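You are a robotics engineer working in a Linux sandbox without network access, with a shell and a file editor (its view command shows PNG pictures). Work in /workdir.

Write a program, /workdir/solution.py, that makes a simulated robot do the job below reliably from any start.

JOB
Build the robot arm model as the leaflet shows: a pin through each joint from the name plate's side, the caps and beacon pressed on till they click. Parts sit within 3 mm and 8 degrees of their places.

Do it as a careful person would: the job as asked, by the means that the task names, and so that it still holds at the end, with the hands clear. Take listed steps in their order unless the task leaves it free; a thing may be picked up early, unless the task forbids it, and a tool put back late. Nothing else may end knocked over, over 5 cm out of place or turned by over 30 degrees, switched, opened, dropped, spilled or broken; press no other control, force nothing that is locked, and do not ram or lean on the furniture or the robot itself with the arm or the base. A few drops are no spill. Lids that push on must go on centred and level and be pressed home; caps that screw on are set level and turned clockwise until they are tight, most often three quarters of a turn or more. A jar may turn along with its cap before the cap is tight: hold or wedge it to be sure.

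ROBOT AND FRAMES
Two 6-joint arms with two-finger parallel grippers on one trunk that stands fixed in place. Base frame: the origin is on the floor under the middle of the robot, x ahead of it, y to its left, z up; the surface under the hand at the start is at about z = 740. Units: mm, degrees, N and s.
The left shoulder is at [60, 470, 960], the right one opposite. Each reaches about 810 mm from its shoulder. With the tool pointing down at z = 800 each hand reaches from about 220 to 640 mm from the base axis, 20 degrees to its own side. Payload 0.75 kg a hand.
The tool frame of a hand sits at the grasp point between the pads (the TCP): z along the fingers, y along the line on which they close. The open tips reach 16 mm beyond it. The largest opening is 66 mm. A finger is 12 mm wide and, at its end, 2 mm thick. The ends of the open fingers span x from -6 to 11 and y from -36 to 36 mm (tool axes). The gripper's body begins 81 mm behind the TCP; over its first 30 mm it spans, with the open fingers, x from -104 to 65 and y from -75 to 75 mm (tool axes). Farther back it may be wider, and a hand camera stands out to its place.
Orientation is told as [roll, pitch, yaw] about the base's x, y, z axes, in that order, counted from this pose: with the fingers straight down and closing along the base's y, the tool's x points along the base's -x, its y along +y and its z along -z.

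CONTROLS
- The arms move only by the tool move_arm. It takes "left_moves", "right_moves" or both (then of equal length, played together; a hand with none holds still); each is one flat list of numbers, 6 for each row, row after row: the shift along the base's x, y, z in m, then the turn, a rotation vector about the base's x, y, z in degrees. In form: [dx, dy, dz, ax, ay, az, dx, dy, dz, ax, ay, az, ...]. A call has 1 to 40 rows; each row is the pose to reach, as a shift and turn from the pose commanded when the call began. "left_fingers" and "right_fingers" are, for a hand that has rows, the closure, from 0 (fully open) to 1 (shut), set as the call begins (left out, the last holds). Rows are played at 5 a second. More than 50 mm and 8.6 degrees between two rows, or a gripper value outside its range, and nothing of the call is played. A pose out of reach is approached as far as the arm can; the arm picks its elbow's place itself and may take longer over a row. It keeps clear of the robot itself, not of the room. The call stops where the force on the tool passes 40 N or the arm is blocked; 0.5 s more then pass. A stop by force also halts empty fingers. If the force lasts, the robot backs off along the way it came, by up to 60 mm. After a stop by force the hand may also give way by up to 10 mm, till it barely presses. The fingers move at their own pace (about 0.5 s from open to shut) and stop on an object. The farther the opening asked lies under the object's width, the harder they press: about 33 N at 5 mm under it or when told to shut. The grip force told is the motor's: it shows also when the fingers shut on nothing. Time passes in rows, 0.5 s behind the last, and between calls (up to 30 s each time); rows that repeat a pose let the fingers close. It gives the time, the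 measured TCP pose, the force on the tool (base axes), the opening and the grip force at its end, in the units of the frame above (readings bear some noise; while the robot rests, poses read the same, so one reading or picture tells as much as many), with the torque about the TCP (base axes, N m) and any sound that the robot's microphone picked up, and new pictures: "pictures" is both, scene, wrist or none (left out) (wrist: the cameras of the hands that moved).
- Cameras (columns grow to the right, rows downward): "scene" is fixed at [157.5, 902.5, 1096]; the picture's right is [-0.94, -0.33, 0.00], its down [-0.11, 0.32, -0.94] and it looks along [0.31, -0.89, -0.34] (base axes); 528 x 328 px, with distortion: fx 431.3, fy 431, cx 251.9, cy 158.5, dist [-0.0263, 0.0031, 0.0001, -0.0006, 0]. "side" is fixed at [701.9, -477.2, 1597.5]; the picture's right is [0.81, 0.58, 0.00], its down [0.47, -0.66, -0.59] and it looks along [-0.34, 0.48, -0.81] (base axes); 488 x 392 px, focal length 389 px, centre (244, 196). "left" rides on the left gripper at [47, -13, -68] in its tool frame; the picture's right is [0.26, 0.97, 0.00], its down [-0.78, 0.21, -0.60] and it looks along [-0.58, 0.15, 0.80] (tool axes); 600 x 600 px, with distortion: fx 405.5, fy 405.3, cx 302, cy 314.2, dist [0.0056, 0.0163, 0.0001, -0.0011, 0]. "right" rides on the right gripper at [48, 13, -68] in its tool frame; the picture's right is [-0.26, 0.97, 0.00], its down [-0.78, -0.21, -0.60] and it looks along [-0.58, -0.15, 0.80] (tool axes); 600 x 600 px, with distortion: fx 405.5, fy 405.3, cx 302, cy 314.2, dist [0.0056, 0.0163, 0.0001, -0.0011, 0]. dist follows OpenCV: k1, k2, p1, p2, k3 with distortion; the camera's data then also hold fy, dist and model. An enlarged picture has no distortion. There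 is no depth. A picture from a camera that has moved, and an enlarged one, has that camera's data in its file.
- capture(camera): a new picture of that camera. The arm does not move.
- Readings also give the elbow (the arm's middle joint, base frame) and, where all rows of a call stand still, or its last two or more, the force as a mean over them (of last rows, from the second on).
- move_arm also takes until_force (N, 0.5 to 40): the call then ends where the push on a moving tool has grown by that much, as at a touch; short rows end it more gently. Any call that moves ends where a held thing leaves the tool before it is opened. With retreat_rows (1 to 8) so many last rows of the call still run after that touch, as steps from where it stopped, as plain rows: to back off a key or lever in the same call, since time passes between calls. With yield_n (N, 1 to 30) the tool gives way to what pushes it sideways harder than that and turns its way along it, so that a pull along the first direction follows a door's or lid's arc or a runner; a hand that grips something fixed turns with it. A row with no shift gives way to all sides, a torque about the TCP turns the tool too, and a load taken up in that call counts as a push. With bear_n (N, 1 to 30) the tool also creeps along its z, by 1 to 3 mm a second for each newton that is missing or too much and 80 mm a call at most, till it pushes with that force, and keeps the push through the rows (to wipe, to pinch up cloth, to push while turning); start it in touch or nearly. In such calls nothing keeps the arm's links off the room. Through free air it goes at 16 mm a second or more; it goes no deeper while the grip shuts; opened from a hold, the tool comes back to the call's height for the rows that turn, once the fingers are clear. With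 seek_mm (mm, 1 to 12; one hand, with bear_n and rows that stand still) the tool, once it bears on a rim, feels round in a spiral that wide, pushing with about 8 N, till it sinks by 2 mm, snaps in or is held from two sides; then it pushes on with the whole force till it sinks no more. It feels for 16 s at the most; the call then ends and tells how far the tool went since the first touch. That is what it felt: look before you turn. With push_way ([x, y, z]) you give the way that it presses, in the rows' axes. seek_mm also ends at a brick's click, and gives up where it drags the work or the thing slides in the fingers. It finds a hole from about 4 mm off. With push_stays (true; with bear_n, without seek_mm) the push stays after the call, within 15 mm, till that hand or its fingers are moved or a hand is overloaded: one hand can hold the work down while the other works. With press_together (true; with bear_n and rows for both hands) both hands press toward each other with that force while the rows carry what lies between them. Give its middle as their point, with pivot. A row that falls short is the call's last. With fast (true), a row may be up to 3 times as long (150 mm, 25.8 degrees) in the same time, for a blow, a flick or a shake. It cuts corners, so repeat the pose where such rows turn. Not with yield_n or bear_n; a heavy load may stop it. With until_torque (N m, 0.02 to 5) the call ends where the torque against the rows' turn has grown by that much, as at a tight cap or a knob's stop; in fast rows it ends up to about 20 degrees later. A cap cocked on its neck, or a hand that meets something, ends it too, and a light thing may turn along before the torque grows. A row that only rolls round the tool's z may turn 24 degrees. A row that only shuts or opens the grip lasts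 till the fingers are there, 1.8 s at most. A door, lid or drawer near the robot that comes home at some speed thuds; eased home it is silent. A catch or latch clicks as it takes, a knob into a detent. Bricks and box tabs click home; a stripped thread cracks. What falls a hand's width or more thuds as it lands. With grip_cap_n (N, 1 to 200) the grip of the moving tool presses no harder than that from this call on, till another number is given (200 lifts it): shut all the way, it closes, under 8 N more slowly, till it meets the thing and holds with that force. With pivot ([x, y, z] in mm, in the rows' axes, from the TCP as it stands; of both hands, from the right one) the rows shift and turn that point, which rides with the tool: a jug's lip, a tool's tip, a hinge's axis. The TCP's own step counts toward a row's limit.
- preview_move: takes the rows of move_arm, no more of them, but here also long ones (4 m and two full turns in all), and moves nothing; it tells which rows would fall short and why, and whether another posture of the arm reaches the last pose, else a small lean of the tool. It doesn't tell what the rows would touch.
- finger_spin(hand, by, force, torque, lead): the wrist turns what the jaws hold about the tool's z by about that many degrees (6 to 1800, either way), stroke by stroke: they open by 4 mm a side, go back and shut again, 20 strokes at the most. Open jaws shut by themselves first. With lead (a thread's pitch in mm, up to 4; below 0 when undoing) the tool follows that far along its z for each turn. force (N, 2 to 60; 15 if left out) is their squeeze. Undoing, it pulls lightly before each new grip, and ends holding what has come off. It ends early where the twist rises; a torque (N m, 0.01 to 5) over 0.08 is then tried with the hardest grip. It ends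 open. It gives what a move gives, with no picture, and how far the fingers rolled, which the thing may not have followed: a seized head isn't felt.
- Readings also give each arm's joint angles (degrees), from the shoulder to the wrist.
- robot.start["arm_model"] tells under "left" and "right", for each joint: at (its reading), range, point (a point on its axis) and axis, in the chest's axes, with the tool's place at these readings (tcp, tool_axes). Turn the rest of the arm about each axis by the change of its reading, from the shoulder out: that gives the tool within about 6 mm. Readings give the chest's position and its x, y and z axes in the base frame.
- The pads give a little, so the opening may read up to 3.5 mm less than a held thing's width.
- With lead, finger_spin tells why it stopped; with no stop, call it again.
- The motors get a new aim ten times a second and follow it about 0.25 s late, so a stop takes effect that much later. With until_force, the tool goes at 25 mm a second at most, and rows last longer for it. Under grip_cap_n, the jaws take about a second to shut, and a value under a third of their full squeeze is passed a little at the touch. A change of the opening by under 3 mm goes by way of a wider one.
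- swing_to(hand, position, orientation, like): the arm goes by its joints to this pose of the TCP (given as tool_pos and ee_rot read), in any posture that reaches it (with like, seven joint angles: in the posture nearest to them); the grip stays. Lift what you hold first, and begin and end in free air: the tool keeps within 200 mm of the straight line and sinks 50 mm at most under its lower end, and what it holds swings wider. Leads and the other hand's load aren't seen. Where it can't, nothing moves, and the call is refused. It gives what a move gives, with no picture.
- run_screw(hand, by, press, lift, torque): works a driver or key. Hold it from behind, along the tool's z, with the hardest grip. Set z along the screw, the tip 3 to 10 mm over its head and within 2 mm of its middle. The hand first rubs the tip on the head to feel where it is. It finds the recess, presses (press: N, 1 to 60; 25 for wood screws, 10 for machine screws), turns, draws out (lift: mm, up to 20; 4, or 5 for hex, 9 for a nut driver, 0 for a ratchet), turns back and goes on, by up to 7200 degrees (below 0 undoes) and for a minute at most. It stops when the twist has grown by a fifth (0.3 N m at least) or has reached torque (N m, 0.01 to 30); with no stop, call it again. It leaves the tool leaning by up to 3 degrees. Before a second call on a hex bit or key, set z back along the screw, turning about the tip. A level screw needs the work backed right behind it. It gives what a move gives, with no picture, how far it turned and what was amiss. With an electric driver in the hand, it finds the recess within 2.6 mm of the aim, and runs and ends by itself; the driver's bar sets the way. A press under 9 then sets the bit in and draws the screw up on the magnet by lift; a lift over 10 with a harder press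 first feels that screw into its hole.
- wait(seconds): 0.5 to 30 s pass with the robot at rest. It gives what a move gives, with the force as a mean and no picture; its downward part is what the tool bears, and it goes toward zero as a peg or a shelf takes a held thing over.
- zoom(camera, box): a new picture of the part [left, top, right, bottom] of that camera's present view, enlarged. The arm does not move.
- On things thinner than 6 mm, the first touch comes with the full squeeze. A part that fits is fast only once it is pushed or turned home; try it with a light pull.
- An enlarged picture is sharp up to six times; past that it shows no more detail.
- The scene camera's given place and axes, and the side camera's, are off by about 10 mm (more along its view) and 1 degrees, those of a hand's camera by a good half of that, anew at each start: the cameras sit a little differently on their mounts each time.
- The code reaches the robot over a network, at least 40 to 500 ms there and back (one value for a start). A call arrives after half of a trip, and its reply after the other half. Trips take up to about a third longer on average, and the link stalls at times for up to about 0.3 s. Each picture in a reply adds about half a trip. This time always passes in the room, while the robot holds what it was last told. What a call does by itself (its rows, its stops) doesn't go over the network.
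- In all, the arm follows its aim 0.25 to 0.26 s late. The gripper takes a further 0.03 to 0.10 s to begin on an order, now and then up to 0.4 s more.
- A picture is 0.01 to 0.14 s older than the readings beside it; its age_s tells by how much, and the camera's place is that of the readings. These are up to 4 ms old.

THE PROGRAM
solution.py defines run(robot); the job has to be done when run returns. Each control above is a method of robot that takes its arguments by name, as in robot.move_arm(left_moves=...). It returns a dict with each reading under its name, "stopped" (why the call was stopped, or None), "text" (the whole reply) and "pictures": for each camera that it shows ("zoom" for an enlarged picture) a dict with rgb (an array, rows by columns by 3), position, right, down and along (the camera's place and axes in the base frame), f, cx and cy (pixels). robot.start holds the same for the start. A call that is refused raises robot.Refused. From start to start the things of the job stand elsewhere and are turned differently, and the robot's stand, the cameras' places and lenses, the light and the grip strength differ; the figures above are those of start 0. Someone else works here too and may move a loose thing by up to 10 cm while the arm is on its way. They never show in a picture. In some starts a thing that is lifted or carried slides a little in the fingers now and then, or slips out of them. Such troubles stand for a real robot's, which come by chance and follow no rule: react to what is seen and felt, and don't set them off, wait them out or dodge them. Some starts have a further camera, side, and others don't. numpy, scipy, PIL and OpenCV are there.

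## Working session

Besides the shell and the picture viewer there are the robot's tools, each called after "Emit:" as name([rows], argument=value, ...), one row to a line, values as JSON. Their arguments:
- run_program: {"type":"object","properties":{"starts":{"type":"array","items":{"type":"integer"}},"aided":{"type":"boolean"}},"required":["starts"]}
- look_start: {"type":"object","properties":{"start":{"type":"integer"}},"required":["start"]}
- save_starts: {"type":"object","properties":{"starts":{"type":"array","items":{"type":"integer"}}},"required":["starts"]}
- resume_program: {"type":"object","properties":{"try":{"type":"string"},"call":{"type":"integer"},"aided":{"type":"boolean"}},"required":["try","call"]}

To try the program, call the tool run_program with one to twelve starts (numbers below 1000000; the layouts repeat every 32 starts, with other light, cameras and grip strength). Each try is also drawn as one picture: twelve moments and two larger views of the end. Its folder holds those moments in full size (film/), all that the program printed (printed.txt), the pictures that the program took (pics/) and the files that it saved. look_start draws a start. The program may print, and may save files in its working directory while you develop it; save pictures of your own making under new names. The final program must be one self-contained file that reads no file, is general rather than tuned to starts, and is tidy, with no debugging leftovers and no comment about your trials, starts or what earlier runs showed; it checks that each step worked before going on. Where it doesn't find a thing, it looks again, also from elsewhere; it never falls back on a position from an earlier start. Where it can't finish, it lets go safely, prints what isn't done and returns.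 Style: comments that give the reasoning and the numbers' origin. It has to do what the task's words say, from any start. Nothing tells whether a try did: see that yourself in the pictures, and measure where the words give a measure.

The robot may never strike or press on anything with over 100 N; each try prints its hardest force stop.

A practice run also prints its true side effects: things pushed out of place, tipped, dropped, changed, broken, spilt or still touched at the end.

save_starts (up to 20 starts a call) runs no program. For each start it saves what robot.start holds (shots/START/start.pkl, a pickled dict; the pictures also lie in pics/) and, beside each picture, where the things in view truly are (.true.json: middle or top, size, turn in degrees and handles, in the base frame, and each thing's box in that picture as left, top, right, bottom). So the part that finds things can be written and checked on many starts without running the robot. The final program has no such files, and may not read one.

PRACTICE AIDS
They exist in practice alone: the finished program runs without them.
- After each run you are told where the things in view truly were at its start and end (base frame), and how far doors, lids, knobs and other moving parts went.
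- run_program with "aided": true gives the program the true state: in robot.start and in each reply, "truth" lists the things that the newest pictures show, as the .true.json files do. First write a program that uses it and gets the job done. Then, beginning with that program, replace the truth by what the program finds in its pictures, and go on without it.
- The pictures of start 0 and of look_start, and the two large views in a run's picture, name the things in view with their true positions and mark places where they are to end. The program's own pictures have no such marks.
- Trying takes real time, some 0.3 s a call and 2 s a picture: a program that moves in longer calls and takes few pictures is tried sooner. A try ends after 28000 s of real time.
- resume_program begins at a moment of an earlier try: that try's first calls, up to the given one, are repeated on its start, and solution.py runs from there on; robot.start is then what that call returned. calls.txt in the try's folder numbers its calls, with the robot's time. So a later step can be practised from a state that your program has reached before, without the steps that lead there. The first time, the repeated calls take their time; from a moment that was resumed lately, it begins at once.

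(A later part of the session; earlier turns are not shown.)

```bash
cd /workdir; sed -n 331,660p src/f_job.py
```

```text
    def put_aside(self, arm):
        """Lays down what a hand holds, however it holds it."""
        thing, planner = arm.held, self.planner
        with contextlib.suppress(Trouble):
            self.see_in_hand(arm, 2, 5)
        askew = [rot(Y, lean) @ thing.pose[:3, :3] for lean in (-40, 0, 40)]
        for apart, rests, above in ((APART, None, 0), (0, None, 0), (0, None, 6), (0, askew, 0), (0, askew, 20)):
            for leg in planner.carry(thing, choice_of_grasps(thing), planner.free_stations(thing, apart, rests, above))[0]:
                self.lay_down(leg)
                if rests or above:
                    self.lose(thing)
                return
        raise Trouble(f"there is no place to lay down the {thing.name}")

    def empty_hands(self, but=None):
        for arm in self.rig.arms:
            if arm.held not in (None, but):
                self.put_aside(arm)

    def move_aside(self, thing):
        """Moves a loose part to a free place; where that cannot be done yet, a part that hinders it."""
        for part in self.planner.lying_on(thing) or [thing, *self.planner.loose_parts(thing)[:2]]:
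            for leg in self.planner.way_aside(part):
                self.say("aside", part.name, leg.arm.name, leg.grasp.slack)#DEV
                self.take_hold(part, leg)
                return self.put_aside(leg.arm)
        self.draw_nearer(thing)

    def shift_one_of(self, parts):
        """Puts aside the first of these parts that a hand gets at, each only once; returns where it lay."""
        for part in parts:
            for leg in self.planner.way_aside(part) if part not in self.shifted else ():
                spot = part.middle
                self.say("shift", part.name)#DEV
                self.take_hold(part, leg)
                self.shifted.add(part)
                self.put_aside(leg.arm)
                return spot

    def uncover(self, part):
        """A part that is nowhere to be seen may lie under another."""
        loose = [t for t in self.planner.others() if t.mate and not t.parent]
        spot = self.shift_one_of(sorted(loose, key=lambda t: -t.shape.radius))
        if spot is not None:
            self.belief.put(part, None, part.lying(part.rests[0], spot), 2, 3)

    def draw_nearer(self, part):
        """The pads have more friction on a part than the table has, so it follows fingertips that bear on it."""
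        self.doubtful.add(part)
        leg, way = self.planner.stroke(part)
        arm, bearing = leg.arm, moved(self.reach_for(part, leg), -10 * Z)
        self.rig.line(arm, bearing, 3, free=False)
        self.say("stroke", arm.force, own_step(bearing, arm.tool))#DEV
        self.rig.line(arm, moved(bearing, way), 5, bearing, free=False)
        self.say("stroke", arm.force, own_step(moved(bearing, way), arm.tool))#DEV
        self.belief.put(part, None, moved(part.pose, way), (10, 10, 1), (1, 1, 10))
        arm.way_out = arm.tool @ shift(z=-STAND_OFF)

    def place_base(self):
        """Slides the base, which is too heavy to lift, to where both hands can work on it."""
        base, planner = self.kit.base, self.planner
        self.empty_hands()
        path, blockers = planner.base_way()
        planner.base_path = path[2::3]
        self.say("base way", apply(path[-1], base.shape.middle)[:2], heading(path[-1][:, 0]), [b.name for b in blockers])#DEV
        if blockers:
            return self.move_aside(blockers[0])
        while len(path) and differ(base.pose, path[-1], 8, 4):
            handle, leg, count = planner.drag(path)
            if not count:   # the work is then tried where the base stands
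                break
            arm = leg.arm
            self.grip(handle, leg)
            hold = inv(base.pose) @ arm.tool
            for k, goal in enumerate(path[:count], 1):
                if k in (20, 40, count) or differ(base.pose, goal, 40, 20):
                    grip = level(inv(base.pose) @ arm.tool @ inv(hold)) @ hold
                    try:
                        self.rig.line(arm, goal @ grip, 8, free=False)
                    finally:
                        arm.way_out = arm.tool @ shift(z=-STAND_OFF)
                        self.belief.put(base, None, level(arm.tool @ inv(grip), TABLE), (2, 2, 0.3), (0.3, 0.3, 6), handle.pose)
                    if not self.look(arm, base):
                        raise Trouble("the base has not followed the hand")
                    self.say("drag", k, own_step(goal, base.pose), arm.force, arm.width)#DEV
            self.back_out(arm)
            self.belief.put(base, None, level(base.pose, TABLE), (2, 2, 0.1), (0.05, 0.05, 2))
            self.look(arm, base)
            path = path[count:]
        self.base_place, planner.base_path = base.pose, []
        self.locate(base)

    # Fitting

    def poke(self, thing, arms):
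        """Sets the fingertips against a round part in its seat and eases it home; the hand stays there."""
        leg = self.planner.poke(thing, arms)
        arm = leg.arm

        def tool(short):
            return thing.twin_near(thing.goal, leg.first @ inv(leg.grasp.tool)) @ shift(z=short) @ leg.grasp.tool

        start = tool(thing.short) @ shift(z=-STAND_OFF)
        self.go(arm, start, leg.grasp.opening, alone=len(arms) > 1)
        arm.way_out, arm.opening = start, leg.grasp.opening
        self.look(arm, thing, thing.mate)
        self.rig.line(arm, tool(thing.short + 6))
        self.look(arm, thing, thing.mate)
        self.say("poke", thing.name, thing.short, angle(leg.first[:3, 2], -Z))#DEV
        self.rig.line(arm, tool(-0.5), 2, free=False)
        self.belief.loosen(self.kit.base)
        return arm

    def press_down(self, arm):
        """Pushes till a click is heard, with 28 N at most.  The arm is a spring of 0.5 to 1.3 N/mm: pressing is aiming lower."""
        aim, clicks = arm.tool, self.rig.clicks
        for lower in (8, 6, 5, 5, 5, 5):
            if self.rig.clicks == clicks and arm.force[2] < 28:
                start, aim = aim, moved(aim, -lower * Z)
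                self.rig.line(arm, aim, 3, start, free=False)
                self.say("press", lower, arm.force, self.rig.clicks - clicks)#DEV
        self.rig.relax(arm)
        self.say("eased", arm.force)#DEV
        self.belief.shake(self.kit.base, (4, 4, 0), (0, 0, 2))

    def insert(self, leg):
        """Lines a held part up with its seat by eye, and feeds it in by steps, watching whether it goes."""
        arm, part, kit, rig = leg.arm, leg.arm.held, self.kit, self.rig
        gate, hover = apply(part.goal, part.tip + part.depth * Z), norm(leg.station.away)
        end = 3 if part is kit.beacon else 1.5 if part in kit.pins + kit.caps else 0.5   # the rest is pressed, or falls
        # A finger that rubs its slot's inner wall drags the head down and onto itself, and locks; the outer wall gives way.
        outward = 1.2 * (part in kit.fingers)

        def tool(short):
            return moved(part.twin_near(part.goal, leg.last @ part.local) @ inv(part.local), part.goal[:3, :3] @ (outward, 0, short))

        def measure(mm, degrees):
            """How far the part's tip is off its line, how far short of its seat, and how the part is tilted."""
            self.see_in_hand(arm, mm, degrees, part.mate, point=gate)
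            T = inv(part.goal) @ part.twin_near(part.pose, part.goal)
            x, y, z = apply(T, part.tip) - part.tip
            self.say("at", np.array([x, y, z]), rotvec(T), arm.force)#DEV
            return math.hypot(x - outward, y) if z > part.depth - 22 else 0, z, angle(T[:3, 2], Z)   # deep in, the tip is hidden

        def feed(radius):
            for _ in range(5):
                rig.line(arm, tool(part.depth + 5), 6)
                aside, left, tilt = measure(0.3, 0.7)
                if aside < 1.5:
                    break
            # From here on the line is kept: the mate gives way to the part, and to keep following it would bend the model over.
            seated, stalls = tool(0), 0
            while left > end + 1.5 and aside < 6 and stalls < 3:
                step, axis = left - end if left < end + 16 else 12, part.goal[:3, 2]
                start = moved(seated, axis * (axis @ (arm.tool - seated)[:3, 3]))
                rig.wiggle(arm, start, moved(start, -step * axis), radius)
                self.belief.loosen(kit.base)
                before, (aside, left, tilt) = left, measure(0.8, 2)
                if part in kit.links and tilt > 3.5:   # it has turned in the fingers, and would wedge
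                    seated, tilt = tool(0), 0
                if before - left < 0.6 * step:   # the joints' friction may swallow a step, but on the rim or cocked it is a jam
                    stalls += 3 if abs(left - part.depth + 0.5) < 1.5 or tilt > (3.5 if part in kit.fingers else 7) else 1
                    seated = seated if part in kit.fingers else between(seated, tool(0), 0.7)
            # A finger that is well in slides home by itself; the name plate wedges in its slot if it is let go leaning far.
            return aside < 6 and left < (32 if part in kit.fingers else min(end + 4, part.depth - 2.5)) and (tilt < 5.5 or part is not kit.name_plate)

        clicks = rig.clicks
        self.offered.add(part)
        self.go(arm, tool(hover))
        self.watch(rig.other(arm), gate, part, part.mate)
        measure(2, 5)
        if part in kit.caps:   # the pin slides at a touch, so the other hand has to back it
            self.poke(kit.pin_of[part], [rig.other(arm)])
            measure(0.3, 0.7)
        self.trial(feed, lambda: rig.line(arm, tool(hover)), measure)#DEV
        for radius in (1.0, 1.0, 1.5, 1.5, 2.0):
            arm.way_out = tool(hover)
            if feed(radius):
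                break
            self.say("STUCK")#DEV
            if part in kit.links and part.short < part.depth - 5:   # pulled out askew, it would take the model along
                rig.wiggle(arm, tool(part.short), tool(part.depth), 1.0)
            self.back_out(arm)
            self.belief.loosen(kit.base)
            measure(2, 5)
        else:
            raise Trouble(f"the {part.name} does not go into its seat")
        if part is kit.beacon and rig.clicks == clicks:
            self.press_down(arm)
        if rig.clicks > clicks:
            self.unclicked.discard(part)
        self.belief.put(part, part.mate, part.twin_near(part.pose, part.goal), 0, 0)
        arm.held = None
        self.let_go(arm)
        self.back_out(rig.other(arm))
        self.belief.loosen(kit.base)
        self.belief.shake(part, (1, 1, 3), 3, part.goal)
        if not (self.look(arm, part, point=gate) and self.sits(part)):
            raise Trouble(f"the {part.name} does not sit right")

    def press_on(self, part):
        """A cap is squeezed on against its pin's head, which puts no load on the model; the beacon is pushed down."""
        rig, clicks = self.rig, self.rig.clicks
        if part is self.kit.beacon:
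            arm = self.poke(part, rig.arms)
            self.press_down(arm)
            self.belief.shake(part, (0.5, 0.5, 2), 1, part.goal)
            home = self.look(arm, part, part.mate) and part.short < 1   # a click that falls between two calls goes unheard
        else:
            pin = self.kit.pin_of[part]
            bottom = apply(inv(pin.pose) @ part.pose, part.shape.high * Z)[2]
            legs, _ = self.planner.carry(pin, pinches(pin.shape.high[2], bottom), [Station(pin.pose, 0 * Z)], lift=0)
            if not legs:
                raise Trouble(f"no hand gets at the {part.name}")
            arm = legs[0].arm
            self.reach_for(pin, legs[0])
            rig.grip(arm, 0)
            home = CAPPED - 4 < arm.width < CAPPED - 0.9   # the pads give by some 1.4 mm
            self.say("pinched", arm.width)#DEV
        self.say("pressed", part.name, rig.clicks - clicks)#DEV
        if home or rig.clicks > clicks:
            self.unclicked.discard(part)
        self.back_out(arm)
        self.belief.loosen(self.kit.base)
        self.look(arm, part)
        if part in self.unclicked:
            raise Trouble(f"the {part.name} has not clicked")

    def advance(self, part):
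        """Takes the next step toward having a part fitted."""
        planner = self.planner
        self.empty_hands(but=part)
        if part.parent is part.mate:
            return self.press_on(part)
        if not part.known:
            if part in self.located:
                self.uncover(part)
            return self.locate(part)
        if not part.parent and self.shift_one_of(planner.walled_in(part)) is not None:
            return
        legs = [] if planner.lying_on(part) else planner.way_to_seat(part)
        self.say("plan", part.name, legs and planner.cost, [(l.arm.name, l.grasp.width, round(angle(l.first[:3, 2], -Z)), round(angle(l.last[:3, 2], -Z))) for l in legs])#DEV
        if legs:
            if not legs[0].arm.held:
                self.take_hold(part, legs[0])
            if not legs[0].station:
                self.go(legs[0].arm, legs[0].last)
                self.see_in_hand(legs.pop(0).arm, 2, 5)
                self.take_hold(part, legs[0])
            (self.insert if legs[0].station.mate else self.lay_down)(legs[0])
        elif part.parent in self.rig.arms:
            self.put_aside(part.parent)
        elif part not in self.located:
            self.locate(part)
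        elif any(planner.grips(part, planner.seat(part), arm) for arm in self.rig.arms):
            self.move_aside(part)
        else:
            self.base_place, planner.work_place = None, RANDOM.normal(WORK_PLACE, WORK_LEEWAY / 2)

    def regroup(self):
        """After a setback: notes what has slipped out of the fingers, and gets both hands out of tight places."""
        self.rig.note(self.rig.robot.wait(seconds=0.5))
        for arm in self.rig.arms:
            if arm.slipped:
                thing, arm.held = arm.held, None
                self.belief.put(thing, None, thing.lying(thing.rests[0], thing.middle), 0, 0)
                self.lose(thing)
            self.back_out(arm)

    @property
    def undone(self):
        return [part for part in self.kit.parts if part.parent is not part.mate or part in self.unclicked]

    def build(self):
        steps, setbacks = collections.Counter(), collections.Counter()
        shaken = at_model = inspected = False
        while self.undone or self.rig.pops or not inspected:
            if self.rig.pops:
                hands = self.rig.pops.pop()
                fast = [t for t in (*self.kit.caps, self.kit.beacon) if t.parent is t.mate]
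                self.unclicked.update(sorted(fast, key=lambda t: norm(t.middle - hands).min())[:1])
            part = (self.undone or [self.kit.base])[0]
            steps[part] += 1
            if steps[part] > 36:
                raise Trouble(f"it gets no further with the {part.name}")
            self.step(part, shaken)#DEV
            self.doubtful -= {arm.held for arm in self.rig.arms}
            try:
                if shaken:
                    self.regroup()
                    self.empty_hands(but=part if setbacks[part] % 3 else None)   # every third time with a fresh grip
                    if at_model:
                        self.locate(self.kit.base)
                        self.inspect()
                    if setbacks[part] > 1 and self.base_place is not None and differ(self.kit.base.pose, self.base_place, 25, 12):
                        self.base_place = None
                    shaken = at_model = False
                elif self.doubtful:
                    self.locate(min(self.doubtful, key=self.kit.things.index))
                elif self.base_place is None:
                    self.place_base()
                elif self.undone:
                    inspected = False
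                    self.advance(part)
                else:
                    self.inspect()
                    inspected = True
            except Trouble as trouble:
                self.say("TROUBLE", trouble)#DEV
                shaken = True
                setbacks[part] += 1
                at_model |= any(norm((arm.tool[:3, 3] - self.kit.base.middle) * (1, 1, 0.5)) < 160 for arm in self.rig.arms)

    def stand_clear(self):
        for step in (self.regroup, self.empty_hands, *(functools.partial(self.park, arm) for arm in self.rig.arms * 2)):
            with contextlib.suppress(Trouble):
                step()


def run(robot):
    job = Job(robot)
    try:
        job.take_stock()
        job.build()
    except Trouble as trouble:
        print(f"Stopped: {trouble}.")
    job.stand_clear()
    print("Not fitted: " + ", ".join(part.name for part in job.undone) if job.undone else "The model is built.")
```

```bash
cd /workdir; cat src/d_see.py
```

```text
from c_arm import *


# ----------------------------------------------------------------------------
# Seeing.  Colour tells roughly where a thing is; its pose comes from fitting
# the edges of its shape to the steps in a picture.
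# ----------------------------------------------------------------------------

SIZE = 600   # pixels a side, of a hand camera's picture and of an enlarged one
# Ranges of hue (degrees), saturation and value (percent), sampled from pictures after the cast is taken out.  The first
# is all that a surface may look like in shade, glare and the table's glow; the others are what plainly marks it out.
COLOURS = {
    "green": [((60, 180), (15, 100), (4, 100)), ((120, 175), (42, 100), (6, 100))],
    "mint": [((90, 200), (5, 75), (10, 100)), ((105, 185), (9, 45), (25, 100))],
    "yellow": [((26, 68), (48, 100), (12, 100)), ((39, 68), (52, 100), (20, 100))],
    "orange": [((5, 45), (47, 100), (10, 100)), ((10, 42), (66, 100), (16, 100))],
    "red": [((0, 18), (35, 100), (8, 100)), ((340, 360), (50, 100), (14, 100)), ((0, 10), (50, 100), (14, 100))],
    "blue": [((190, 250), (18, 100), (5, 100)), ((200, 240), (50, 100), (12, 100))],
    "cream": [((15, 80), (0, 50), (15, 100)), ((34, 80), (4, 45), (22, 100)), ((0, 360), (0, 26), (90, 100))],
    "slate": [((0, 360), (0, 25), (0, 85)), ((190, 250), (13, 50), (8, 90))],
    "grey": [((0, 360), (0, 15), (8, 100)), ((0, 360), (0, 8), (20, 93)), ((170, 320), (0, 15), (20, 97))],
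    "steel": [((0, 360), (0, 42), (15, 100)), ((0, 360), (0, 16), (20, 100))],
    "paper": [((0, 360), (0, 25), (30, 100)), ((0, 360), (0, 17), (42, 100))],
    "black": [((0, 360), (0, 35), (0, 40)), ((0, 360), (0, 100), (0, 14)), ((0, 360), (0, 30), (0, 30))],
}
TABLE_COLOUR = np.array([147.0, 120.0, 99.0])   # the table's median over many pictures
CELL = 4.0   # mm, of a map of the table
RANDOM = np.random.default_rng(0)


def sample(image, uv):
    uv = uv.astype(np.float32)
    return cv2.remap(image, uv[..., 0], uv[..., 1], cv2.INTER_LINEAR, borderMode=cv2.BORDER_REPLICATE)


def drawn_from(covariance, count):
    """Random steps with this covariance; the first is no step at all."""
    values, vectors = np.linalg.eigh(covariance)
    return np.vstack([0 * values, RANDOM.normal(size=(count - 1, len(values))) * np.sqrt(np.abs(values)) @ vectors.T])


class Fit:
    """A thing's pose in a camera's frame, how well its edges match there (0 to 1), and how firmly they fix it."""

    def __init__(self, where, score=0.0, firmness=None):
        self.pose, self.score, self.firmness = where, score, firmness


class Picture:
    """A picture from a hand camera.  Poses in here are in the camera's frame."""

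    def __init__(self, arm, shot):
        self.arm, self.reading = arm, arm.reading
        self.f, self.centre = shot["f"], np.array([shot["cx"], shot["cy"]]) - 0.5
        rgb = cv2.GaussianBlur(shot["rgb"].astype(np.float32), (0, 0), 0.8)
        if arm.white is None:
            hue, saturation, value = cv2.cvtColor(rgb, cv2.COLOR_RGB2HSV).transpose(2, 0, 1)
            wood = np.median(rgb[(hue > 8) & (hue < 48) & (saturation > 0.14) & (saturation < 0.6) & (value > 60)], axis=0)
            arm.white = (TABLE_COLOUR / wood / np.mean(TABLE_COLOUR / wood)).astype(np.float32)
        self.rgb = cv2.convertScaleAbs(rgb * arm.white)
        self.hsv = cv2.cvtColor(self.rgb, cv2.COLOR_RGB2HSV_FULL)
        self.clear = np.ones((SIZE, SIZE), np.uint8)   # where the view is not blocked by a hand
        self.clear[:3], self.clear[-3:], self.clear[:, :3], self.clear[:, -3:] = 0, 0, 0, 0

    @property
    def pose(self):
        return self.arm.tool_at(self.reading + self.arm.offsets) @ self.arm.mount

    def expects(self, thing):
        return inv(self.arm.mount) @ thing.local if thing.parent is self.arm else inv(self.pose) @ thing.pose

    def project(self, points):
        return points[..., :2] / np.maximum(points[..., 2:], 5) * self.f + self.centre

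    def blank(self, mask, solids, T, margin):
        """Clears the mask where the solids show, and `margin` pixels round them."""
        for solid in solids:
            points = apply(T, solid)
            if points[:, 2].min() > 5:
                outline = cv2.convexHull(np.round(self.project(points)).astype(np.int32))
                cv2.fillConvexPoly(mask, outline, 0)
                cv2.polylines(mask, [outline], True, 0, int(2 * margin) + 1)

    def blank_hands(self, other):
        self.blank(self.clear, fingers_at(self.arm.width), inv(self.arm.mount), 2 + self.f / 300)
        self.blank(self.clear, fingers_at(other.width) + [box(*spans) for *spans, _ in HAND_BODY], inv(self.pose) @ other.tool, self.f / 200)

    def coloured(self, thing):
        """Per pixel: 255 where it plainly has the thing's colour, 96 where it may have."""
        mask = np.zeros((SIZE, SIZE), np.uint8)
        for name in thing.colours:
            for k, ranges in enumerate(COLOURS[name]):
                low, high = np.round(np.transpose(ranges) * (255 / 360, 2.55, 2.55))
                mask |= cv2.inRange(self.hsv, tuple(low), tuple(high)) & (255 if k else 96)
        return mask

    def edges(self, thing, T, others=None, most=260):
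        """A thing's edge samples: their points, pixels, normals there (outward on outlines) and which are outlines.

        With `others` given, those hidden by these things or by the fingers or beyond the picture are left out.
        """
        shape = thing.shape
        index, outline = shape.visible_edges(inv(T)[:3, 3])
        points = apply(T, shape.edge[index])
        shown = points[:, 2] > 12
        if others is not None and len(index):
            shown &= sample(self.clear, self.project(points)[None])[0] > 0
            nearer = points - 1.5 * unit(points)   # so that what a thing rests on does not hide it
            for other, where in others:
                shown[shown] = ~other.shape.hides(inv(where)[:3, 3], apply(inv(where), nearer[shown]), 0.2)
        normal = np.cross(unit(points), shape.edge_way[index] @ T[:3, :3].T)
        normal *= np.where((normal * ((shape.face1 + shape.face2)[index] @ T[:3, :3].T)).sum(1) < 0, -1, 1)[:, None]
        # Samples are picked evenly along the edges as they look, so that a foreshortened edge counts for less.
        run = np.cumsum(np.r_[0, norm(normal) * shown])
        count = min(most, int(run[-1]))
        keep = np.searchsorted(run, (np.arange(count) + 0.5) * run[-1] / max(count, 1)) - 1
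        return points[keep], self.project(points[keep]), unit(normal[keep, :2]), outline[keep], run[-1] / max(norm(normal).sum(), 1)

    def slopes(self, T, points, normal):
        """How far (pixels) each edge sample moves along its normal for steps of the thing in its own axes."""
        push = self.f * np.c_[normal, -(normal * points[:, :2]).sum(1) / points[:, 2]] / points[:, 2:]
        return np.c_[push @ T[:3, :3], np.radians(np.cross(points - T[:3, 3], push)) @ T[:3, :3]]

    def steps_across(self, colour, uv, normal, outline, reach):
        """The four likeliest steps in the picture across each edge sample: their offsets and strengths."""
        k = np.arange(-reach - 3, reach + 4)
        line = uv[:, None] + normal[:, None] * k[:, None]
        aside = 1.5 * (normal[:, ::-1] * (1, -1))[:, None]
        left, middle, right = (sample(self.rgb, line + s * aside).astype(np.float32) for s in (-1, 0, 1))
        profile = (left + middle + right) / 3
        rise = norm(profile[:, 3:-1] - profile[:, 1:-3])
        before, here, after = rise[:, :-2], rise[:, 1:-1], rise[:, 2:]
        peak = (here >= before) & (here > after) & (here > 0.8 * norm(right - left)[:, 3:-3]) & (sample(self.clear, line)[:, 3:-3] > 0)
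        grain = 3 + 0.03 * profile[:, 3:-3].max(2)
        own = np.minimum(0.3 + sample(colour, line) / 200, 1)
        inside, outside = np.maximum(own[:, :-6], own[:, 1:-5]), own[:, 6:]
        strength = peak * here ** 2 / (here ** 2 + grain ** 2) * inside * np.where(outline[:, None], 1 - 0.4 * (outside == 1), 0.43 + 0.57 * outside)
        offset = k[3:-3] + np.clip(0.5 * (before - after) / np.minimum(before - 2 * here + after, -1e-3), -0.5, 0.5)
        best = np.argsort(-strength * (1 - 0.3 * np.abs(offset) / reach), axis=1)[:, :4]
        return np.take_along_axis(offset, best, 1), np.take_along_axis(strength, best, 1)

    def fit(self, thing, T, expected, doubt, reach, others):
        """Draws a pose onto the edges found within `reach` pixels, weighed against the expected pose and its doubt."""
        colour = self.coloured(thing)
        scale = self.f / max(apply(T, thing.shape.middle)[2], 40)
        fine = math.hypot(0.9, 0.2 * scale)   # a right edge lies within a pixel and the 0.2 mm that a shape may be off
        # Blur and glare swell or shrink an outline, that of steel most, which would pass for distance: a seventh unknown.
        trust = np.diag(np.full(7, ((0.7 if "steel" in thing.colours else 3) / fine) ** 2))
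        trust[:6, :6] = np.linalg.inv(doubt)
        for stage, span in enumerate(np.geomspace(max(reach, 3 * fine), 3 * fine, 3)):
            points, uv, normal, outline, share = self.edges(thing, T, others)
            if len(points) < 12:
                return Fit(T)
            offset, strength = self.steps_across(colour, uv, normal, outline, int(span) + 1)
            J, away = np.c_[self.slopes(T, points, normal), outline], np.r_[own_step(expected, T), 0]
            # Samples of one edge err together, so that a whole shape counts like some forty free ones.
            worth = np.where(outline, 1.0, 0.3)
            worth *= 40 * share / worth.sum()
            # Parallel edges make false fits, so the first stage sets out from several poses at once.
            steps = drawn_from(np.linalg.inv(trust + J.T @ J / len(J) * (4 / span) ** 2), 1 if stage else 16)
            for blur in np.geomspace(max(span / 3.5, fine), max(span / 10, fine), 6):
                match = strength * np.exp(-0.5 * ((offset - (steps @ J.T)[..., None]) / blur) ** 2)
                weight = match / (match.sum(2, keepdims=True) + 0.2) * worth[:, None] / blur ** 2
                firmness = (J.T * weight.sum(2)[:, None]) @ J
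                steps = np.linalg.solve(firmness + trust, ((weight * offset).sum(2) @ J - trust @ away)[..., None])[..., 0]
            scores = match.max(2) @ worth / worth.sum() - 0.003 * (((away + steps) @ trust) * (away + steps)).sum(1)
            best = scores.argmax()
            T = stepped(T, steps[best, :6])
        F = firmness[best]
        return Fit(T, scores[best], F[:6, :6] - np.outer(F[6, :6], F[6, :6]) / (F[6, 6] + trust[6, 6]))

    def search(self, thing, poses, reach):
        """Slides each pose over a small copy of the picture by up to `reach` pixels; returns them, best match first."""
        middle = apply(poses[0], thing.shape.middle)
        centre, scale = self.project(middle), min(1.5, 32 * middle[2] / (self.f * thing.shape.radius))
        r = int(reach * scale) + 1
        half = r + 48
        grid = centre + np.stack(np.meshgrid(*[np.arange(-half, half + 1) / scale] * 2), -1)
        image = np.sqrt(sample(cv2.GaussianBlur(self.rgb, (0, 0), 0.45 / scale), grid).astype(np.float32) + 4) * 16
        dx, dy = cv2.Sobel(image, -1, 1, 0), cv2.Sobel(image, -1, 0, 1)
        edge = cv2.Canny(dx.astype(np.int16), dy.astype(np.int16), 18, 30, L2gradient=True) > 0
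        facing = 0.5 * np.arctan2(2 * (dx * dy).sum(2), (dx * dx - dy * dy).sum(2))
        colour, clear = cv2.GaussianBlur(self.coloured(thing), (0, 0), 0.7 / scale), sample(self.clear, grid) > 0
        maps = []
        for a in np.arange(16) * math.pi / 8:
            far = cv2.distanceTransform((~(edge & clear & (np.abs(np.cos(facing - a)) > 0.92))).astype(np.uint8), cv2.DIST_L2, 3)
            inside = sample(colour, grid - np.array([math.cos(a), math.sin(a)]) * 2 / scale)
            maps.append(np.where(clear, np.clip(1.15 - far / 2.6, 0, 1) * np.minimum(60 + 1.5 * inside, 255), 90).astype(np.uint8))
        windows = np.lib.stride_tricks.sliding_window_view(np.array(maps), (2 * r + 1, 2 * r + 1), axis=(1, 2))
        found = []
        for T in poses:
            T = turned_about(T, turn_onto(apply(T, thing.shape.middle), middle), np.zeros(3))
            _, uv, normal, outline, _ = self.edges(thing, T, most=130)
            u, v = np.clip(np.round((uv - centre) * scale) + 48, 0, 96).astype(int).T
            bins = np.round(np.arctan2(normal[:, 1], normal[:, 0]) * 8 / math.pi).astype(int) % 16
            hits = windows[bins, v, u]
            total = hits.sum(0, dtype=np.int32) + hits[outline].sum(0, dtype=np.int32)
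            at = centre + (np.array(np.unravel_index(total.argmax(), total.shape))[::-1] - r) / scale
            way = np.r_[(at - self.centre) / self.f, 1]
            found.append((total.max() / (1 + len(u) + outline.sum()), moved(T, way * middle[2] - middle)))
        return [T for _, T in sorted(found, key=lambda f: -f[0])]


class Belief:
    """One Kalman filter for the poses of all things, the arms' joint offsets and the cameras' places on the hands.

    Every thing fitted in a picture thus also calibrates the arm that took it, and what a hand holds, what it
    aims at and the hand itself end up right relative to each other, which is all that a fit needs.
    """

    log=[];strays=[];rivals=[]#DEV
    # Right fits score 0.5 to 0.9 and chance fits up to 0.25, or 0.45 when many places are tried.
    LIKELY, SURE, GOOD = 0.33, 0.45, 0.62

    def __init__(self, kit, arms):
        self.things = kit.things
        members = kit.things + [m for arm in arms for m in (arm, (arm, "usual"), (arm, "mount"), arm.jaws)]
        self.slot = {member: slice(6 * k, 6 * k + 6) for k, member in enumerate(members)}
        self.P = np.zeros((6 * len(members),) * 2)
        self.posture = {arm: np.full(6, 1e4) for arm in arms}
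        for arm in arms:
            self.put(arm.jaws, arm, arm.tool, 0.1, 0.05)
            self.doubt_calibration(arm)

    def reset(self, member, covariance):
        s = self.slot[member]
        self.P[s], self.P[:, s] = 0, 0
        self.P[s, s] = covariance

    def doubt_calibration(self, arm):
        self.reset((arm, "usual"), np.diag([0.8, 0.7, 0.9, 3, 1.8, 4]) ** 2)
        self.reset((arm, "mount"), np.diag([4, 4, 5, 0.7, 0.7, 0.7]) ** 2)

    def put(self, thing, parent, where, mm, degrees, frame=None):
        """Sets a thing's pose anew, with a doubt as for `shake`."""
        thing.parent, thing.local = parent, inv(parent.pose) @ where if parent else where
        self.reset(thing, 0)
        self.shake(thing, mm, degrees, frame)

    def shake(self, thing, mm, degrees, frame=None):
        """Allows that a thing has moved so much, along and about a frame's axes (else the robot's, at its middle)."""
        frame = pose(p=thing.middle) if frame is None else frame
        spread = lever(inv(thing.pose) @ frame) * np.r_[np.broadcast_to(mm, 3), np.broadcast_to(degrees, 3)]
< truncated lines 244-252 >
...         self.put(part, part.mate, part.goal @ shift(z=max(part.short, 0) * sideways), (0.3, 0.3, 1.5 if sideways else 0.3), 1.6,
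                         part.goal @ shift(*part.tip + part.depth / 2 * Z))

    def visit(self, arm, reading):
        """A tenth of a degree of each offset changes with posture: what is known of that part fades as the arm moves."""
        keep = math.exp(-norm(reading - self.posture[arm]) / 40)
        self.posture[arm] = reading
        now, usual = self.slot[arm], self.slot[arm, "usual"]
        arm.offsets = keep * arm.offsets + (1 - keep) * arm.usual
        self.P[now] = keep * self.P[now] + (1 - keep) * self.P[usual]
        self.P[:, now] = keep * self.P[:, now] + (1 - keep) * self.P[:, usual]
        self.P[now, now] += (1 - keep ** 2) * 0.13 ** 2 * np.eye(6)

    def levers(self, picture, thing):
        """How the thing's pose in the picture changes with each number in the filter."""
        arm, seen = picture.arm, picture.expects(thing)
        G = np.zeros((6, len(self.P)))
        G[:, self.slot[thing]], G[:, self.slot[arm, "mount"]] = np.eye(6), -lever(inv(seen))
        if thing.parent is not arm:
            back = inv(thing.pose)
            for link in thing.chain[1:]:
                G[:, self.slot[link]] = lever(back @ link.pose) @ (link.own_steps(link.q) if isinstance(link, Arm) else np.eye(6))
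            G[:, self.slot[arm]] = -lever(inv(arm.mount @ seen)) @ arm.own_steps(picture.reading + arm.offsets)
        return G

    def correct(self, change):
        for member, s in self.slot.items():
            if isinstance(member, Arm):
                member.offsets, member.usual = member.offsets + change[s], member.usual + change[self.slot[member, "usual"]]
                member.mount = stepped(member.mount, change[self.slot[member, "mount"]])
            elif isinstance(member, Thing) and member.known:
                member.local = stepped(member.local, change[s])

    def learn(self, picture, thing, fit):
        for _ in range(2):   # large corrections are not quite linear
            G = self.levers(picture, thing)
            shared = self.P @ G.T
            self.correct(shared @ np.linalg.solve(G @ shared, own_step(picture.expects(thing), fit.pose)))
        self.P -= shared @ np.linalg.solve(np.eye(6) + fit.firmness @ G @ shared, fit.firmness) @ shared.T
        self.P = (self.P + self.P.T) / 2

    def in_the_way(self, picture, thing, where):
        """The other things that may hide part of this one, with their poses."""
        middle, near = apply(where, thing.shape.middle), []
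        for other in self.things:
            if other.known and other is not thing and thing is not picture.arm.jaws:
                T = picture.expects(other)
                centre = apply(T, other.shape.middle)
                share = np.clip(centre @ middle / (middle @ middle), 0, 1)
                if norm(centre - share * middle) < other.shape.radius + thing.shape.radius:
                    near.append((other, T))
        return near

    def share_shown(self, picture, thing):
        where = picture.expects(thing)
        middle = apply(where, thing.shape.middle)
        size = picture.f * thing.shape.radius / max(middle[2], 5)
        if middle[2] < 15 or np.abs(picture.project(middle) - SIZE / 2).max() > SIZE / 2 + size:
            return 0.0
        return picture.edges(thing, where, self.in_the_way(picture, thing, where))[4]

    def match(self, picture, thing, start=None):
        """The best fit of a thing in a picture, within what is in doubt."""
        expected, G = picture.expects(thing), self.levers(picture, thing)
        doubt, others = G @ self.P @ G.T, self.in_the_way(picture, thing, expected)
        points, _, normal, _, _ = picture.edges(thing, expected, [])
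        if not len(points):
            return Fit(expected)
        J = picture.slopes(expected, points, normal)
        reach = 3 * math.sqrt(np.quantile(((J @ doubt) * J).sum(1), 0.8))
        near = 6 + 0.15 * min(picture.f * thing.shape.radius / points[:, 2].mean(), 200)
        starts = [expected if start is None else start]
        if reach > near and start is None:
            starts += picture.search(thing, [stepped(expected, s) for s in drawn_from(doubt, 30)], min(reach, 200))[:3]
        return max((picture.fit(thing, T, expected, doubt, min(reach, near), others) for T in starts), key=lambda f: f.score)

    def observe(self, picture, thing, least=0.3, keen=False):
        """Looks for a thing where it should be, and learns from it.  Returns the score, None if too little shows.

        If `keen`, a weaker match will do, and the thing is also sought farther off, in case it was pushed or has slid.
        """
        self.visit(picture.arm, picture.reading)
        share = self.share_shown(picture, thing)
        if share < least:
            return None
        fit = self.match(picture, thing)
        # A small part matches something nearly anywhere, so it takes more to believe that one has strayed.
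        content, gain = (self.SURE, 0.2) if thing.mate else (self.GOOD, 0.12)
        if keen and fit.score < content and share > 2 * least:
            narrow = self.P.copy()
            self.shake(thing, *(((6, 6, 0), (0, 0, 4)) if not thing.mate else (2, 4) if thing.parent is thing.mate else (6, 12)))
            wider = self.match(picture, thing)
            if wider.score > max(fit.score + gain, self.SURE):
                self.strays.append((thing.name, round(100 * fit.score), own_step(fit.pose, wider.pose)))#DEV
                fit = wider
            else:
                self.P = narrow
        if fit.score > (self.LIKELY if keen else self.SURE):
            self.learn(picture, thing, fit)
        return fit.score

    def agreement(self, picture, thing):
        """How well a thing matches a picture, alone or with what it carries; the less of it shows, the nearer to a chance fit."""
        self.visit(picture.arm, picture.reading)
        share = self.share_shown(picture, thing)
        own = min(self.match(picture, thing).score, 0.35 + share) if share > 0.05 else 0.4
        load = [self.match(picture, t).score for t in self.things if thing in t.chain[1:] and self.share_shown(picture, t) > 0.3]
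        return max(own, np.mean([own, *load]))

    def colour_map(self, thing, pictures, height):
        """Points over the table, and how often each shows a thing's colour where no known thing accounts for it."""
        grid = np.stack(np.broadcast_arrays(np.arange(185, 900, CELL)[:, None], np.arange(-590, 550, CELL), height), -1)
        votes, views = np.zeros((2,) + grid.shape[:2], np.float32)
        for picture in pictures:
            free, colour = picture.clear.copy(), picture.coloured(thing)
            for other in self.things:
                if other.known and other is not thing:
                    where = picture.expects(other)
                    margin = 2 * picture.f / max(norm(where[:3, 3]), 50)
                    if other.mate or "paper" in other.colours:
                        picture.blank(free, other.shape.solids, where, margin)
                    else:   # parts may lie on a tray or on the base
                        beside = np.full_like(colour, 255)
                        picture.blank(beside, other.shape.solids, where, margin)
                        colour &= beside | ~picture.coloured(other)
            uv = picture.project(apply(inv(picture.pose), grid))
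            shown = sample(free, uv)
            views += shown
            votes += shown * (sample(colour, uv) > 127)
        return grid, votes / (views + 0.5)

    def find_leaflet(self, leaflet, pictures):
        """Its top is lost against the wall, but its foot is a step from wood to paper of known length."""
        grid, paper = self.colour_map(leaflet, pictures, TABLE)
        cells = np.stack(np.meshgrid(*[np.arange(-250, 251, CELL)] * 2, indexing="ij"), -1)
        matches = {}
        for yaw in range(-50, 51, 2):
            back, aside = np.moveaxis(cells @ rot(Z, yaw)[:2, :2], -1, 0)
            near = (np.abs(back) < 20) & (np.abs(aside) < 245)
            sheet = near & (back > 0) & (np.abs(aside) < 212)
            matches[yaw] = cv2.filter2D(paper, -1, sheet / sheet.sum() - (near & ~sheet) / (near & ~sheet).sum())
        yaw = max(matches, key=lambda a: matches[a].max())
        if matches[yaw].max() > 0.3:
            self.put(leaflet, None, pose(rot(Z, yaw), grid.reshape(-1, 3)[matches[yaw].argmax()]), 4, 1)
        return leaflet.known

    def spots(self, thing, pictures):
        """Where a thing may lie, by its colour; likeliest first."""
        grid, share = self.colour_map(thing, pictures, apply(thing.lying(thing.rests[0], (0, 0)), thing.shape.middle)[2])
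        radius = thing.shape.radius / CELL
        # A thing stands out from what is round it: a wide patch of its colour counts for little.
        share = cv2.GaussianBlur(share, (0, 0), 0.4 * radius) - 0.8 * cv2.GaussianBlur(share, (0, 0), 1.2 * radius)
        share[:2], share[-2:], share[:, :2], share[:, -2:] = 1, 1, 1, 1   # walls and floor peak at the border
        peaks = (share == cv2.dilate(share, np.ones((int(radius) | 3,) * 2))) & (share > 0.01) & (share < 1)
        return grid[peaks][np.argsort(-share[peaks])]

    def guesses(self, thing, picture, spot, mm, degrees):
        """Fits of a thing near a spot on the table, in each way that it can lie."""
        self.visit(picture.arm, picture.reading)
        camera = picture.pose
        eye, size = camera[:3, 3], picture.f * thing.shape.radius / max(apply(inv(camera), spot)[2], 50)
        for rest in thing.rests:
            same = sum(angle(rest @ T[:3, :3] @ rest.T @ Z, Z) < 1 for T in thing.twins)
            poses = [thing.lying(rot(Z, yaw) @ rest, spot) for yaw in np.arange(0, 360 / same, 10)]
            for T in camera @ picture.search(thing, inv(camera) @ poses, 0.8 * size + 4)[:3]:
                ray = apply(T, thing.shape.middle) - eye
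                middle = eye + ray * (apply(poses[0], thing.shape.middle) - eye)[2] / ray[2]
                self.put(thing, None, thing.lying(T[:3, :3], middle), (15, 15, mm), (degrees, degrees, 15))
                yield self.match(picture, thing, picture.expects(thing))

    def reconsider(self, picture, thing):
        """From afar a part may look much the same with another side up; a close view tells."""
        self.visit(picture.arm, picture.reading)
        if self.share_shown(picture, thing) > 0.6:
            before, first = (thing.local, self.P.copy()), self.match(picture, thing)
            rival = max(self.guesses(thing, picture, thing.middle, 4, 7), key=lambda f: f.score)
            thing.local, self.P = before
            self.rivals.append((thing.name, first.score, rival.score, gap(first.pose, thing.twin_near(rival.pose, first.pose))))#DEV
            if rival.score > max(first.score + 0.1, self.GOOD):
                self.strays.append(("RIVAL " + thing.name, round(100 * first.score), own_step(first.pose, rival.pose)))#DEV
                self.put(thing, None, picture.pose @ thing.twin_near(rival.pose, first.pose), 3, 4)
                self.settle(thing)

    def sunk(self, thing):
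        """Whether a good part of a thing would be inside others."""
        core = apply(thing.pose, np.vstack([(solid + solid.mean(0)) / 2 for solid in thing.shape.solids])) + 3 * Z
        return sum((t.shape.distance(apply(inv(t.pose), core), 9) <= 0).mean() for t in self.things if t.known and t is not thing) > 0.25

    def find(self, thing, pictures, mm=4, degrees=7, enough=SURE):
        """Looks for a thing all over the table, allowing it so much height and tilt.  Returns its score, 0 if it is not found."""
        best, before = (enough, None, None), (thing.parent, thing.local)
        for spot in self.spots(thing, pictures)[:6]:
            self.put(thing, None, thing.lying(thing.rests[0], spot), 0, 0)
            around = spot + np.c_[arc(thing.shape.radius), np.zeros(36)] * [[[0.5]], [[0.9]]]
            worth = {p: sample(p.clear, p.project(apply(inv(p.pose), around))).mean() ** 3 * self.share_shown(p, thing)
                     * p.f / norm(p.pose[:3, 3] - spot) for p in pictures}
            views = [p for p in sorted(worth, key=worth.get)[:-4:-1] if worth[p] > 0.3 * max(worth.values())]
            for fit in sorted(self.guesses(thing, views[0], spot, mm, degrees), key=lambda f: -f.score)[:3] if views else ():
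                if fit.score > best[0] - 0.1:
                    self.put(thing, None, views[0].pose @ fit.pose, 2.5, 3)
                    if thing.mate and self.sunk(thing):
                        continue
                    score = np.mean([fit.score] + [self.match(p, thing).score for p in views[1:]])
                    score *= min(1, 0.5 + self.share_shown(views[0], thing))
                    if any(t.parent is thing for t in self.things):   # its outline alone may fit either way round
                        score = np.mean([self.agreement(p, thing) for p in views])
                    self.log.append((thing.name,spot,views[0],fit,score))#DEV
                    best = max(best, (score, thing.pose, views), key=lambda b: b[0])
            if best[0] > 0.72:
                break
        self.score = best[0]#DEV
        _, where, views = best
        if not views:
            thing.parent, thing.local = before
        elif thing.mate:
            self.put(thing, None, where, 3, 4)
        else:   # the base and the trays lie flat, which tells the arms where the table is
            self.put(thing, None, thing.lying(rot(Z, heading(where[:, 0])), apply(where, thing.shape.middle)), (30, 30, 0.1), (0.05, 0.05, 6))
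        for picture in views or ():
            self.observe(picture, thing)
        if views and thing.mate:
            self.settle(thing)
        return best[0] if views else 0.0

    def settle(self, thing):
        """A part with nothing else near it lies on the table, which tells its height and tilt better than pictures do."""
        R = thing.pose[:3, :3]
        up = max((R @ twin[:3, :3] @ rest[2] for rest in thing.rests for twin in thing.twins), key=lambda v: v[2])
        flat = thing.lying(turn_onto(up, Z) @ R, thing.middle)
        edges = apply(flat, thing.shape.edge)
        limit = 35 if all(t.known for t in self.things if t.mate) else 12   # else it may lie on a part that is not found yet
        if max(gap(flat, thing.pose)) < limit and all(t.shape.distance(apply(inv(t.pose), edges), 9).min() > 3
                                                      for t in self.things if t.known and t is not thing):
            self.put(thing, None, flat, (3, 3, 0.5), (1, 1, 4))

    def find_anyhow(self, thing, pictures):
        """A part that does not lie plainly on the table may lie on another."""
        score = self.find(thing, pictures)
        return thing.mate and score < self.GOOD and self.find(thing, pictures, 12, 16, max(score + 0.04, self.SURE)) or score
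```

```bash
cd /workdir; cat dev/wrap.py dev/s1.py; cat dev/lint.py; cat dev/mo
```

```text
import pickle, time, os, traceback

np.set_printoptions(precision=1, suppress=True, linewidth=200)
class Proxy:
    def __init__(s, robot, n=0): s.r, s.n, s.t, s.truth, s.start, s.Refused, s.log = robot, n, 0, None, robot.start, robot.Refused, open('replies.txt', 'w')
    def __getattr__(s, name):
        f = getattr(s.r, name)
        def call(**k):
            s.n += 1
            r = f(**k); s.t = r.get('t') or s.t; s.truth = r.get('truth') or s.truth; s.reply = r
            print(s.n, name, {a: (b if np.isscalar(b) else len(b) // 6) for a, b in k.items()}, ' | '.join(l for l in r['text'].split('\n') if not l.startswith(('chest', 'left_elbow', 'right_elbow', 'truth')))[:1100] if name != 'zoom' else r['text'][:200].replace('\n',' ') * ('heard' in r['text'] or s.n % 200 == 28), file=s.log, flush=True)
            return r
        return call
ARMF = 'mount offsets usual white aim way trim opening way_out carried_width'.split()
class Dev(Job):
    def __init__(s, robot):
        s.px = Proxy(robot); s.out = open('log.txt', 'w'); os.makedirs('ov', exist_ok=True); os.makedirs('ck', exist_ok=True)
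        if RESUME:
            now = Rig(robot); S = min((pickle.load(open(f, 'rb')) for f in RESUME), key=lambda S: sum(norm(a.reading - S['arms'][a.name][4]) for a in now.arms)); s.px.start = {**robot.start, 'pictures': S['shots']}
        Job.__init__(s, s.px)
        if RESUME: s.load(S); s.px.n = s.n0 = S['n']
        send = s.rig.send; s.sends = open('sends.pkl', 'wb')
        def logged(arm, commands, width=None, free=True, **k):
            b, tr, a0 = arm.reading, arm.trim, arm.aim; r = send(arm, commands, width, free, **k)
            pickle.dump(dict(n=s.px.n, arm=arm.name, aim0=a0, cmds=np.array(commands), before=b, after=arm.reading, way=arm.way, trim=tr, free=free, held=arm.held and arm.held.name, offsets=arm.offsets, by=traceback.extract_stack()[-3].name + '/' + traceback.extract_stack()[-2].name), s.sends); s.sends.flush()
            return r
        s.rig.send = logged
    def say(s, *w): print(f'{s.px.n} {s.px.t:.0f}s', *[round(x, 1) if isinstance(x, (float, np.floating)) else x for x in w], file=s.out, flush=True)
    def state(s):
        A = s.rig.arms
        return dict(n=s.px.n, P=s.belief.P.copy(), things={t.name: (t.parent and t.parent.name, t.local) for t in s.kit.things + [a.jaws for a in A]},
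                    arms={a.name: ({f: getattr(a, f) for f in ARMF}, a.held and a.held.name, s.belief.posture[a], a in s.parked, a.reading, a.width) for a in A},
                    shots={k: {**v, 'rgb': None} for k, v in s.px.start['pictures'].items()}, extra={k: [t.name for t in getattr(s, k)] for k in ('doubtful', 'unclicked', 'offered', 'shifted')}, placed=s.base_place, path=s.planner.base_path, rests={t.name: t.rests for t in s.kit.parts}, rng=RANDOM.bit_generator.state)
    def load(s, S):
        N = {t.name: t for t in s.kit.things + list(s.rig.arms) + [a.jaws for a in s.rig.arms]}; s.belief.P = S['P'].astype(float)
        for n, (p, l) in S['things'].items(): N[n].parent, N[n].local = N.get(p), l
        for n, (f, h, q, pk, rd, w) in S['arms'].items():
            a = N[n]; a.__dict__.update(f); a.held = N.get(h); s.belief.posture[a] = q
            if pk: s.parked.add(a)
        for n, v in S.get('rests', {}).items(): N[n].rests = v
        for k, v in S['extra'].items(): setattr(s, k, {N[n] for n in v})
        s.base_place, s.planner.base_path, RANDOM.bit_generator.state = S['placed'], S['path'], S['rng']
        if isinstance(S['placed'], (bool, np.bool_)): s.base_place = s.kit.base.pose if S['placed'] else None
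        s.offered |= {t for t in s.kit.parts if t.parent is t.mate}
        for a in s.rig.arms: a.carried_width = S['arms'][a.name][0].get('carried_width', a.width)
    def step(s, part, shaken):
        s.save(part.name + ' shaken' * shaken); s.shakes = getattr(s, 'shakes', 0) + shaken
        if s.shakes > MAXSHAKE or s.px.n - getattr(s, 'n0', 0) > MAXCALL or os.path.exists('/workdir/STOP'): raise RuntimeError('dev stop')
    def save(s, tag):
        pickle.dump(s.state(), open(f'ck/{s.px.n}.pkl', 'wb')); s.say('CHECKPOINT', tag, f'cpu {time.process_time():.0f}')
    def picture(s, arm, round_about=None):
        S = s.state(); p = Job.picture(s, arm, round_about); shot = s.px.reply['pictures']['zoom']
        S['P'] = S['P'].astype(np.float32); S.update(arm=arm.name, shot={**shot, 'rgb': None}, truth=s.px.truth)
        pickle.dump(S, open(f'ov/{s.px.n}.pkl', 'wb'))
        return p
    def study(s, p, *wanted):
        r = Job.study(s, p, *wanted); p, sc = s.last; arm = p.arm
        s.say('   look', arm.name[0], ' '.join(f"{'*' * (t in wanted)}{''.join(w[:3] for w in t.name.split())}:{v and round(v * 100)}" for t, v in sc.items() if v is not None or t in wanted))
        s.draw(p, sc)
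        while s.belief.strays: s.say('stray', *s.belief.strays.pop(0))
        return r
    def draw(s, p, things):
        im = p.rgb.copy()
        for t in things:
            if t.known and s.belief.share_shown(p, t) > 0:
                T = p.expects(t)
                u, v = np.round(p.edges(t, T, s.belief.in_the_way(p, t, T), 400)[1]).astype(int).T
                im[v, u] = im[v + 1, u] = im[v, u + 1] = (255, 0, 255)
        cv2.imwrite(f'ov/{s.px.n}.jpg', im[..., ::-1], [1, 92])
def run(robot):
    job = Dev(robot)
    try: script(job)
    except Exception:
        job.say(traceback.format_exc()[-1500:]); print(traceback.format_exc()[-80:])
    job.save('end')
RESUME = []; MAXSHAKE = 14; MAXCALL = 1500
def script(job):
    if not RESUME: job.take_stock()
    job.build(); job.stand_clear(); job.say('DONE')
import dis,builtins,sys,types,re
src=open('/workdir/solution.py').read();G={};exec(compile(src,'solution.py','exec'),G)
attrs=set(re.findall(r'(?:def |self\.|arm\.)(\w+)(?=\(self|\(s,|\(s\)|[\w., ]* = )',src))
def walk(c):
    for i in dis.get_instructions(c):
        if i.opname in('LOAD_GLOBAL',) and i.argval not in G and not hasattr(builtins,i.argval): print('undefined',i.argval,c.co_name)
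    for k in c.co_consts:
        if isinstance(k,types.CodeType): walk(k)
walk(compile(src,'solution.py','exec'))
for o,a in set(re.findall(r'\b(self|rig|planner|belief|kit|arm|part|thing|leg|grasp)\.(\w+)',src)):
    if a not in attrs and a not in('step','log'): print('attr?',o,a)
for n in set(re.findall(r'def (\w+)',src))|set(re.findall(r'^([A-Z_]+)\b',src,re.M)):
    if len(re.findall(r'\b'+n+r'\b',src))<2: print('unused',n)
#!/bin/bash
# mo run cols size n... : montage of overlays
r=$1; c=$2; s=$3; shift 3; f=""
for n in "$@"; do [ -f /workdir/runs/$r/ov/$n.jpg ] && f="$f /workdir/runs/$r/ov/$n.jpg"; done
python /workdir/dev/mont.py -c $c -s $s -o /workdir/pics/m.png $f
```

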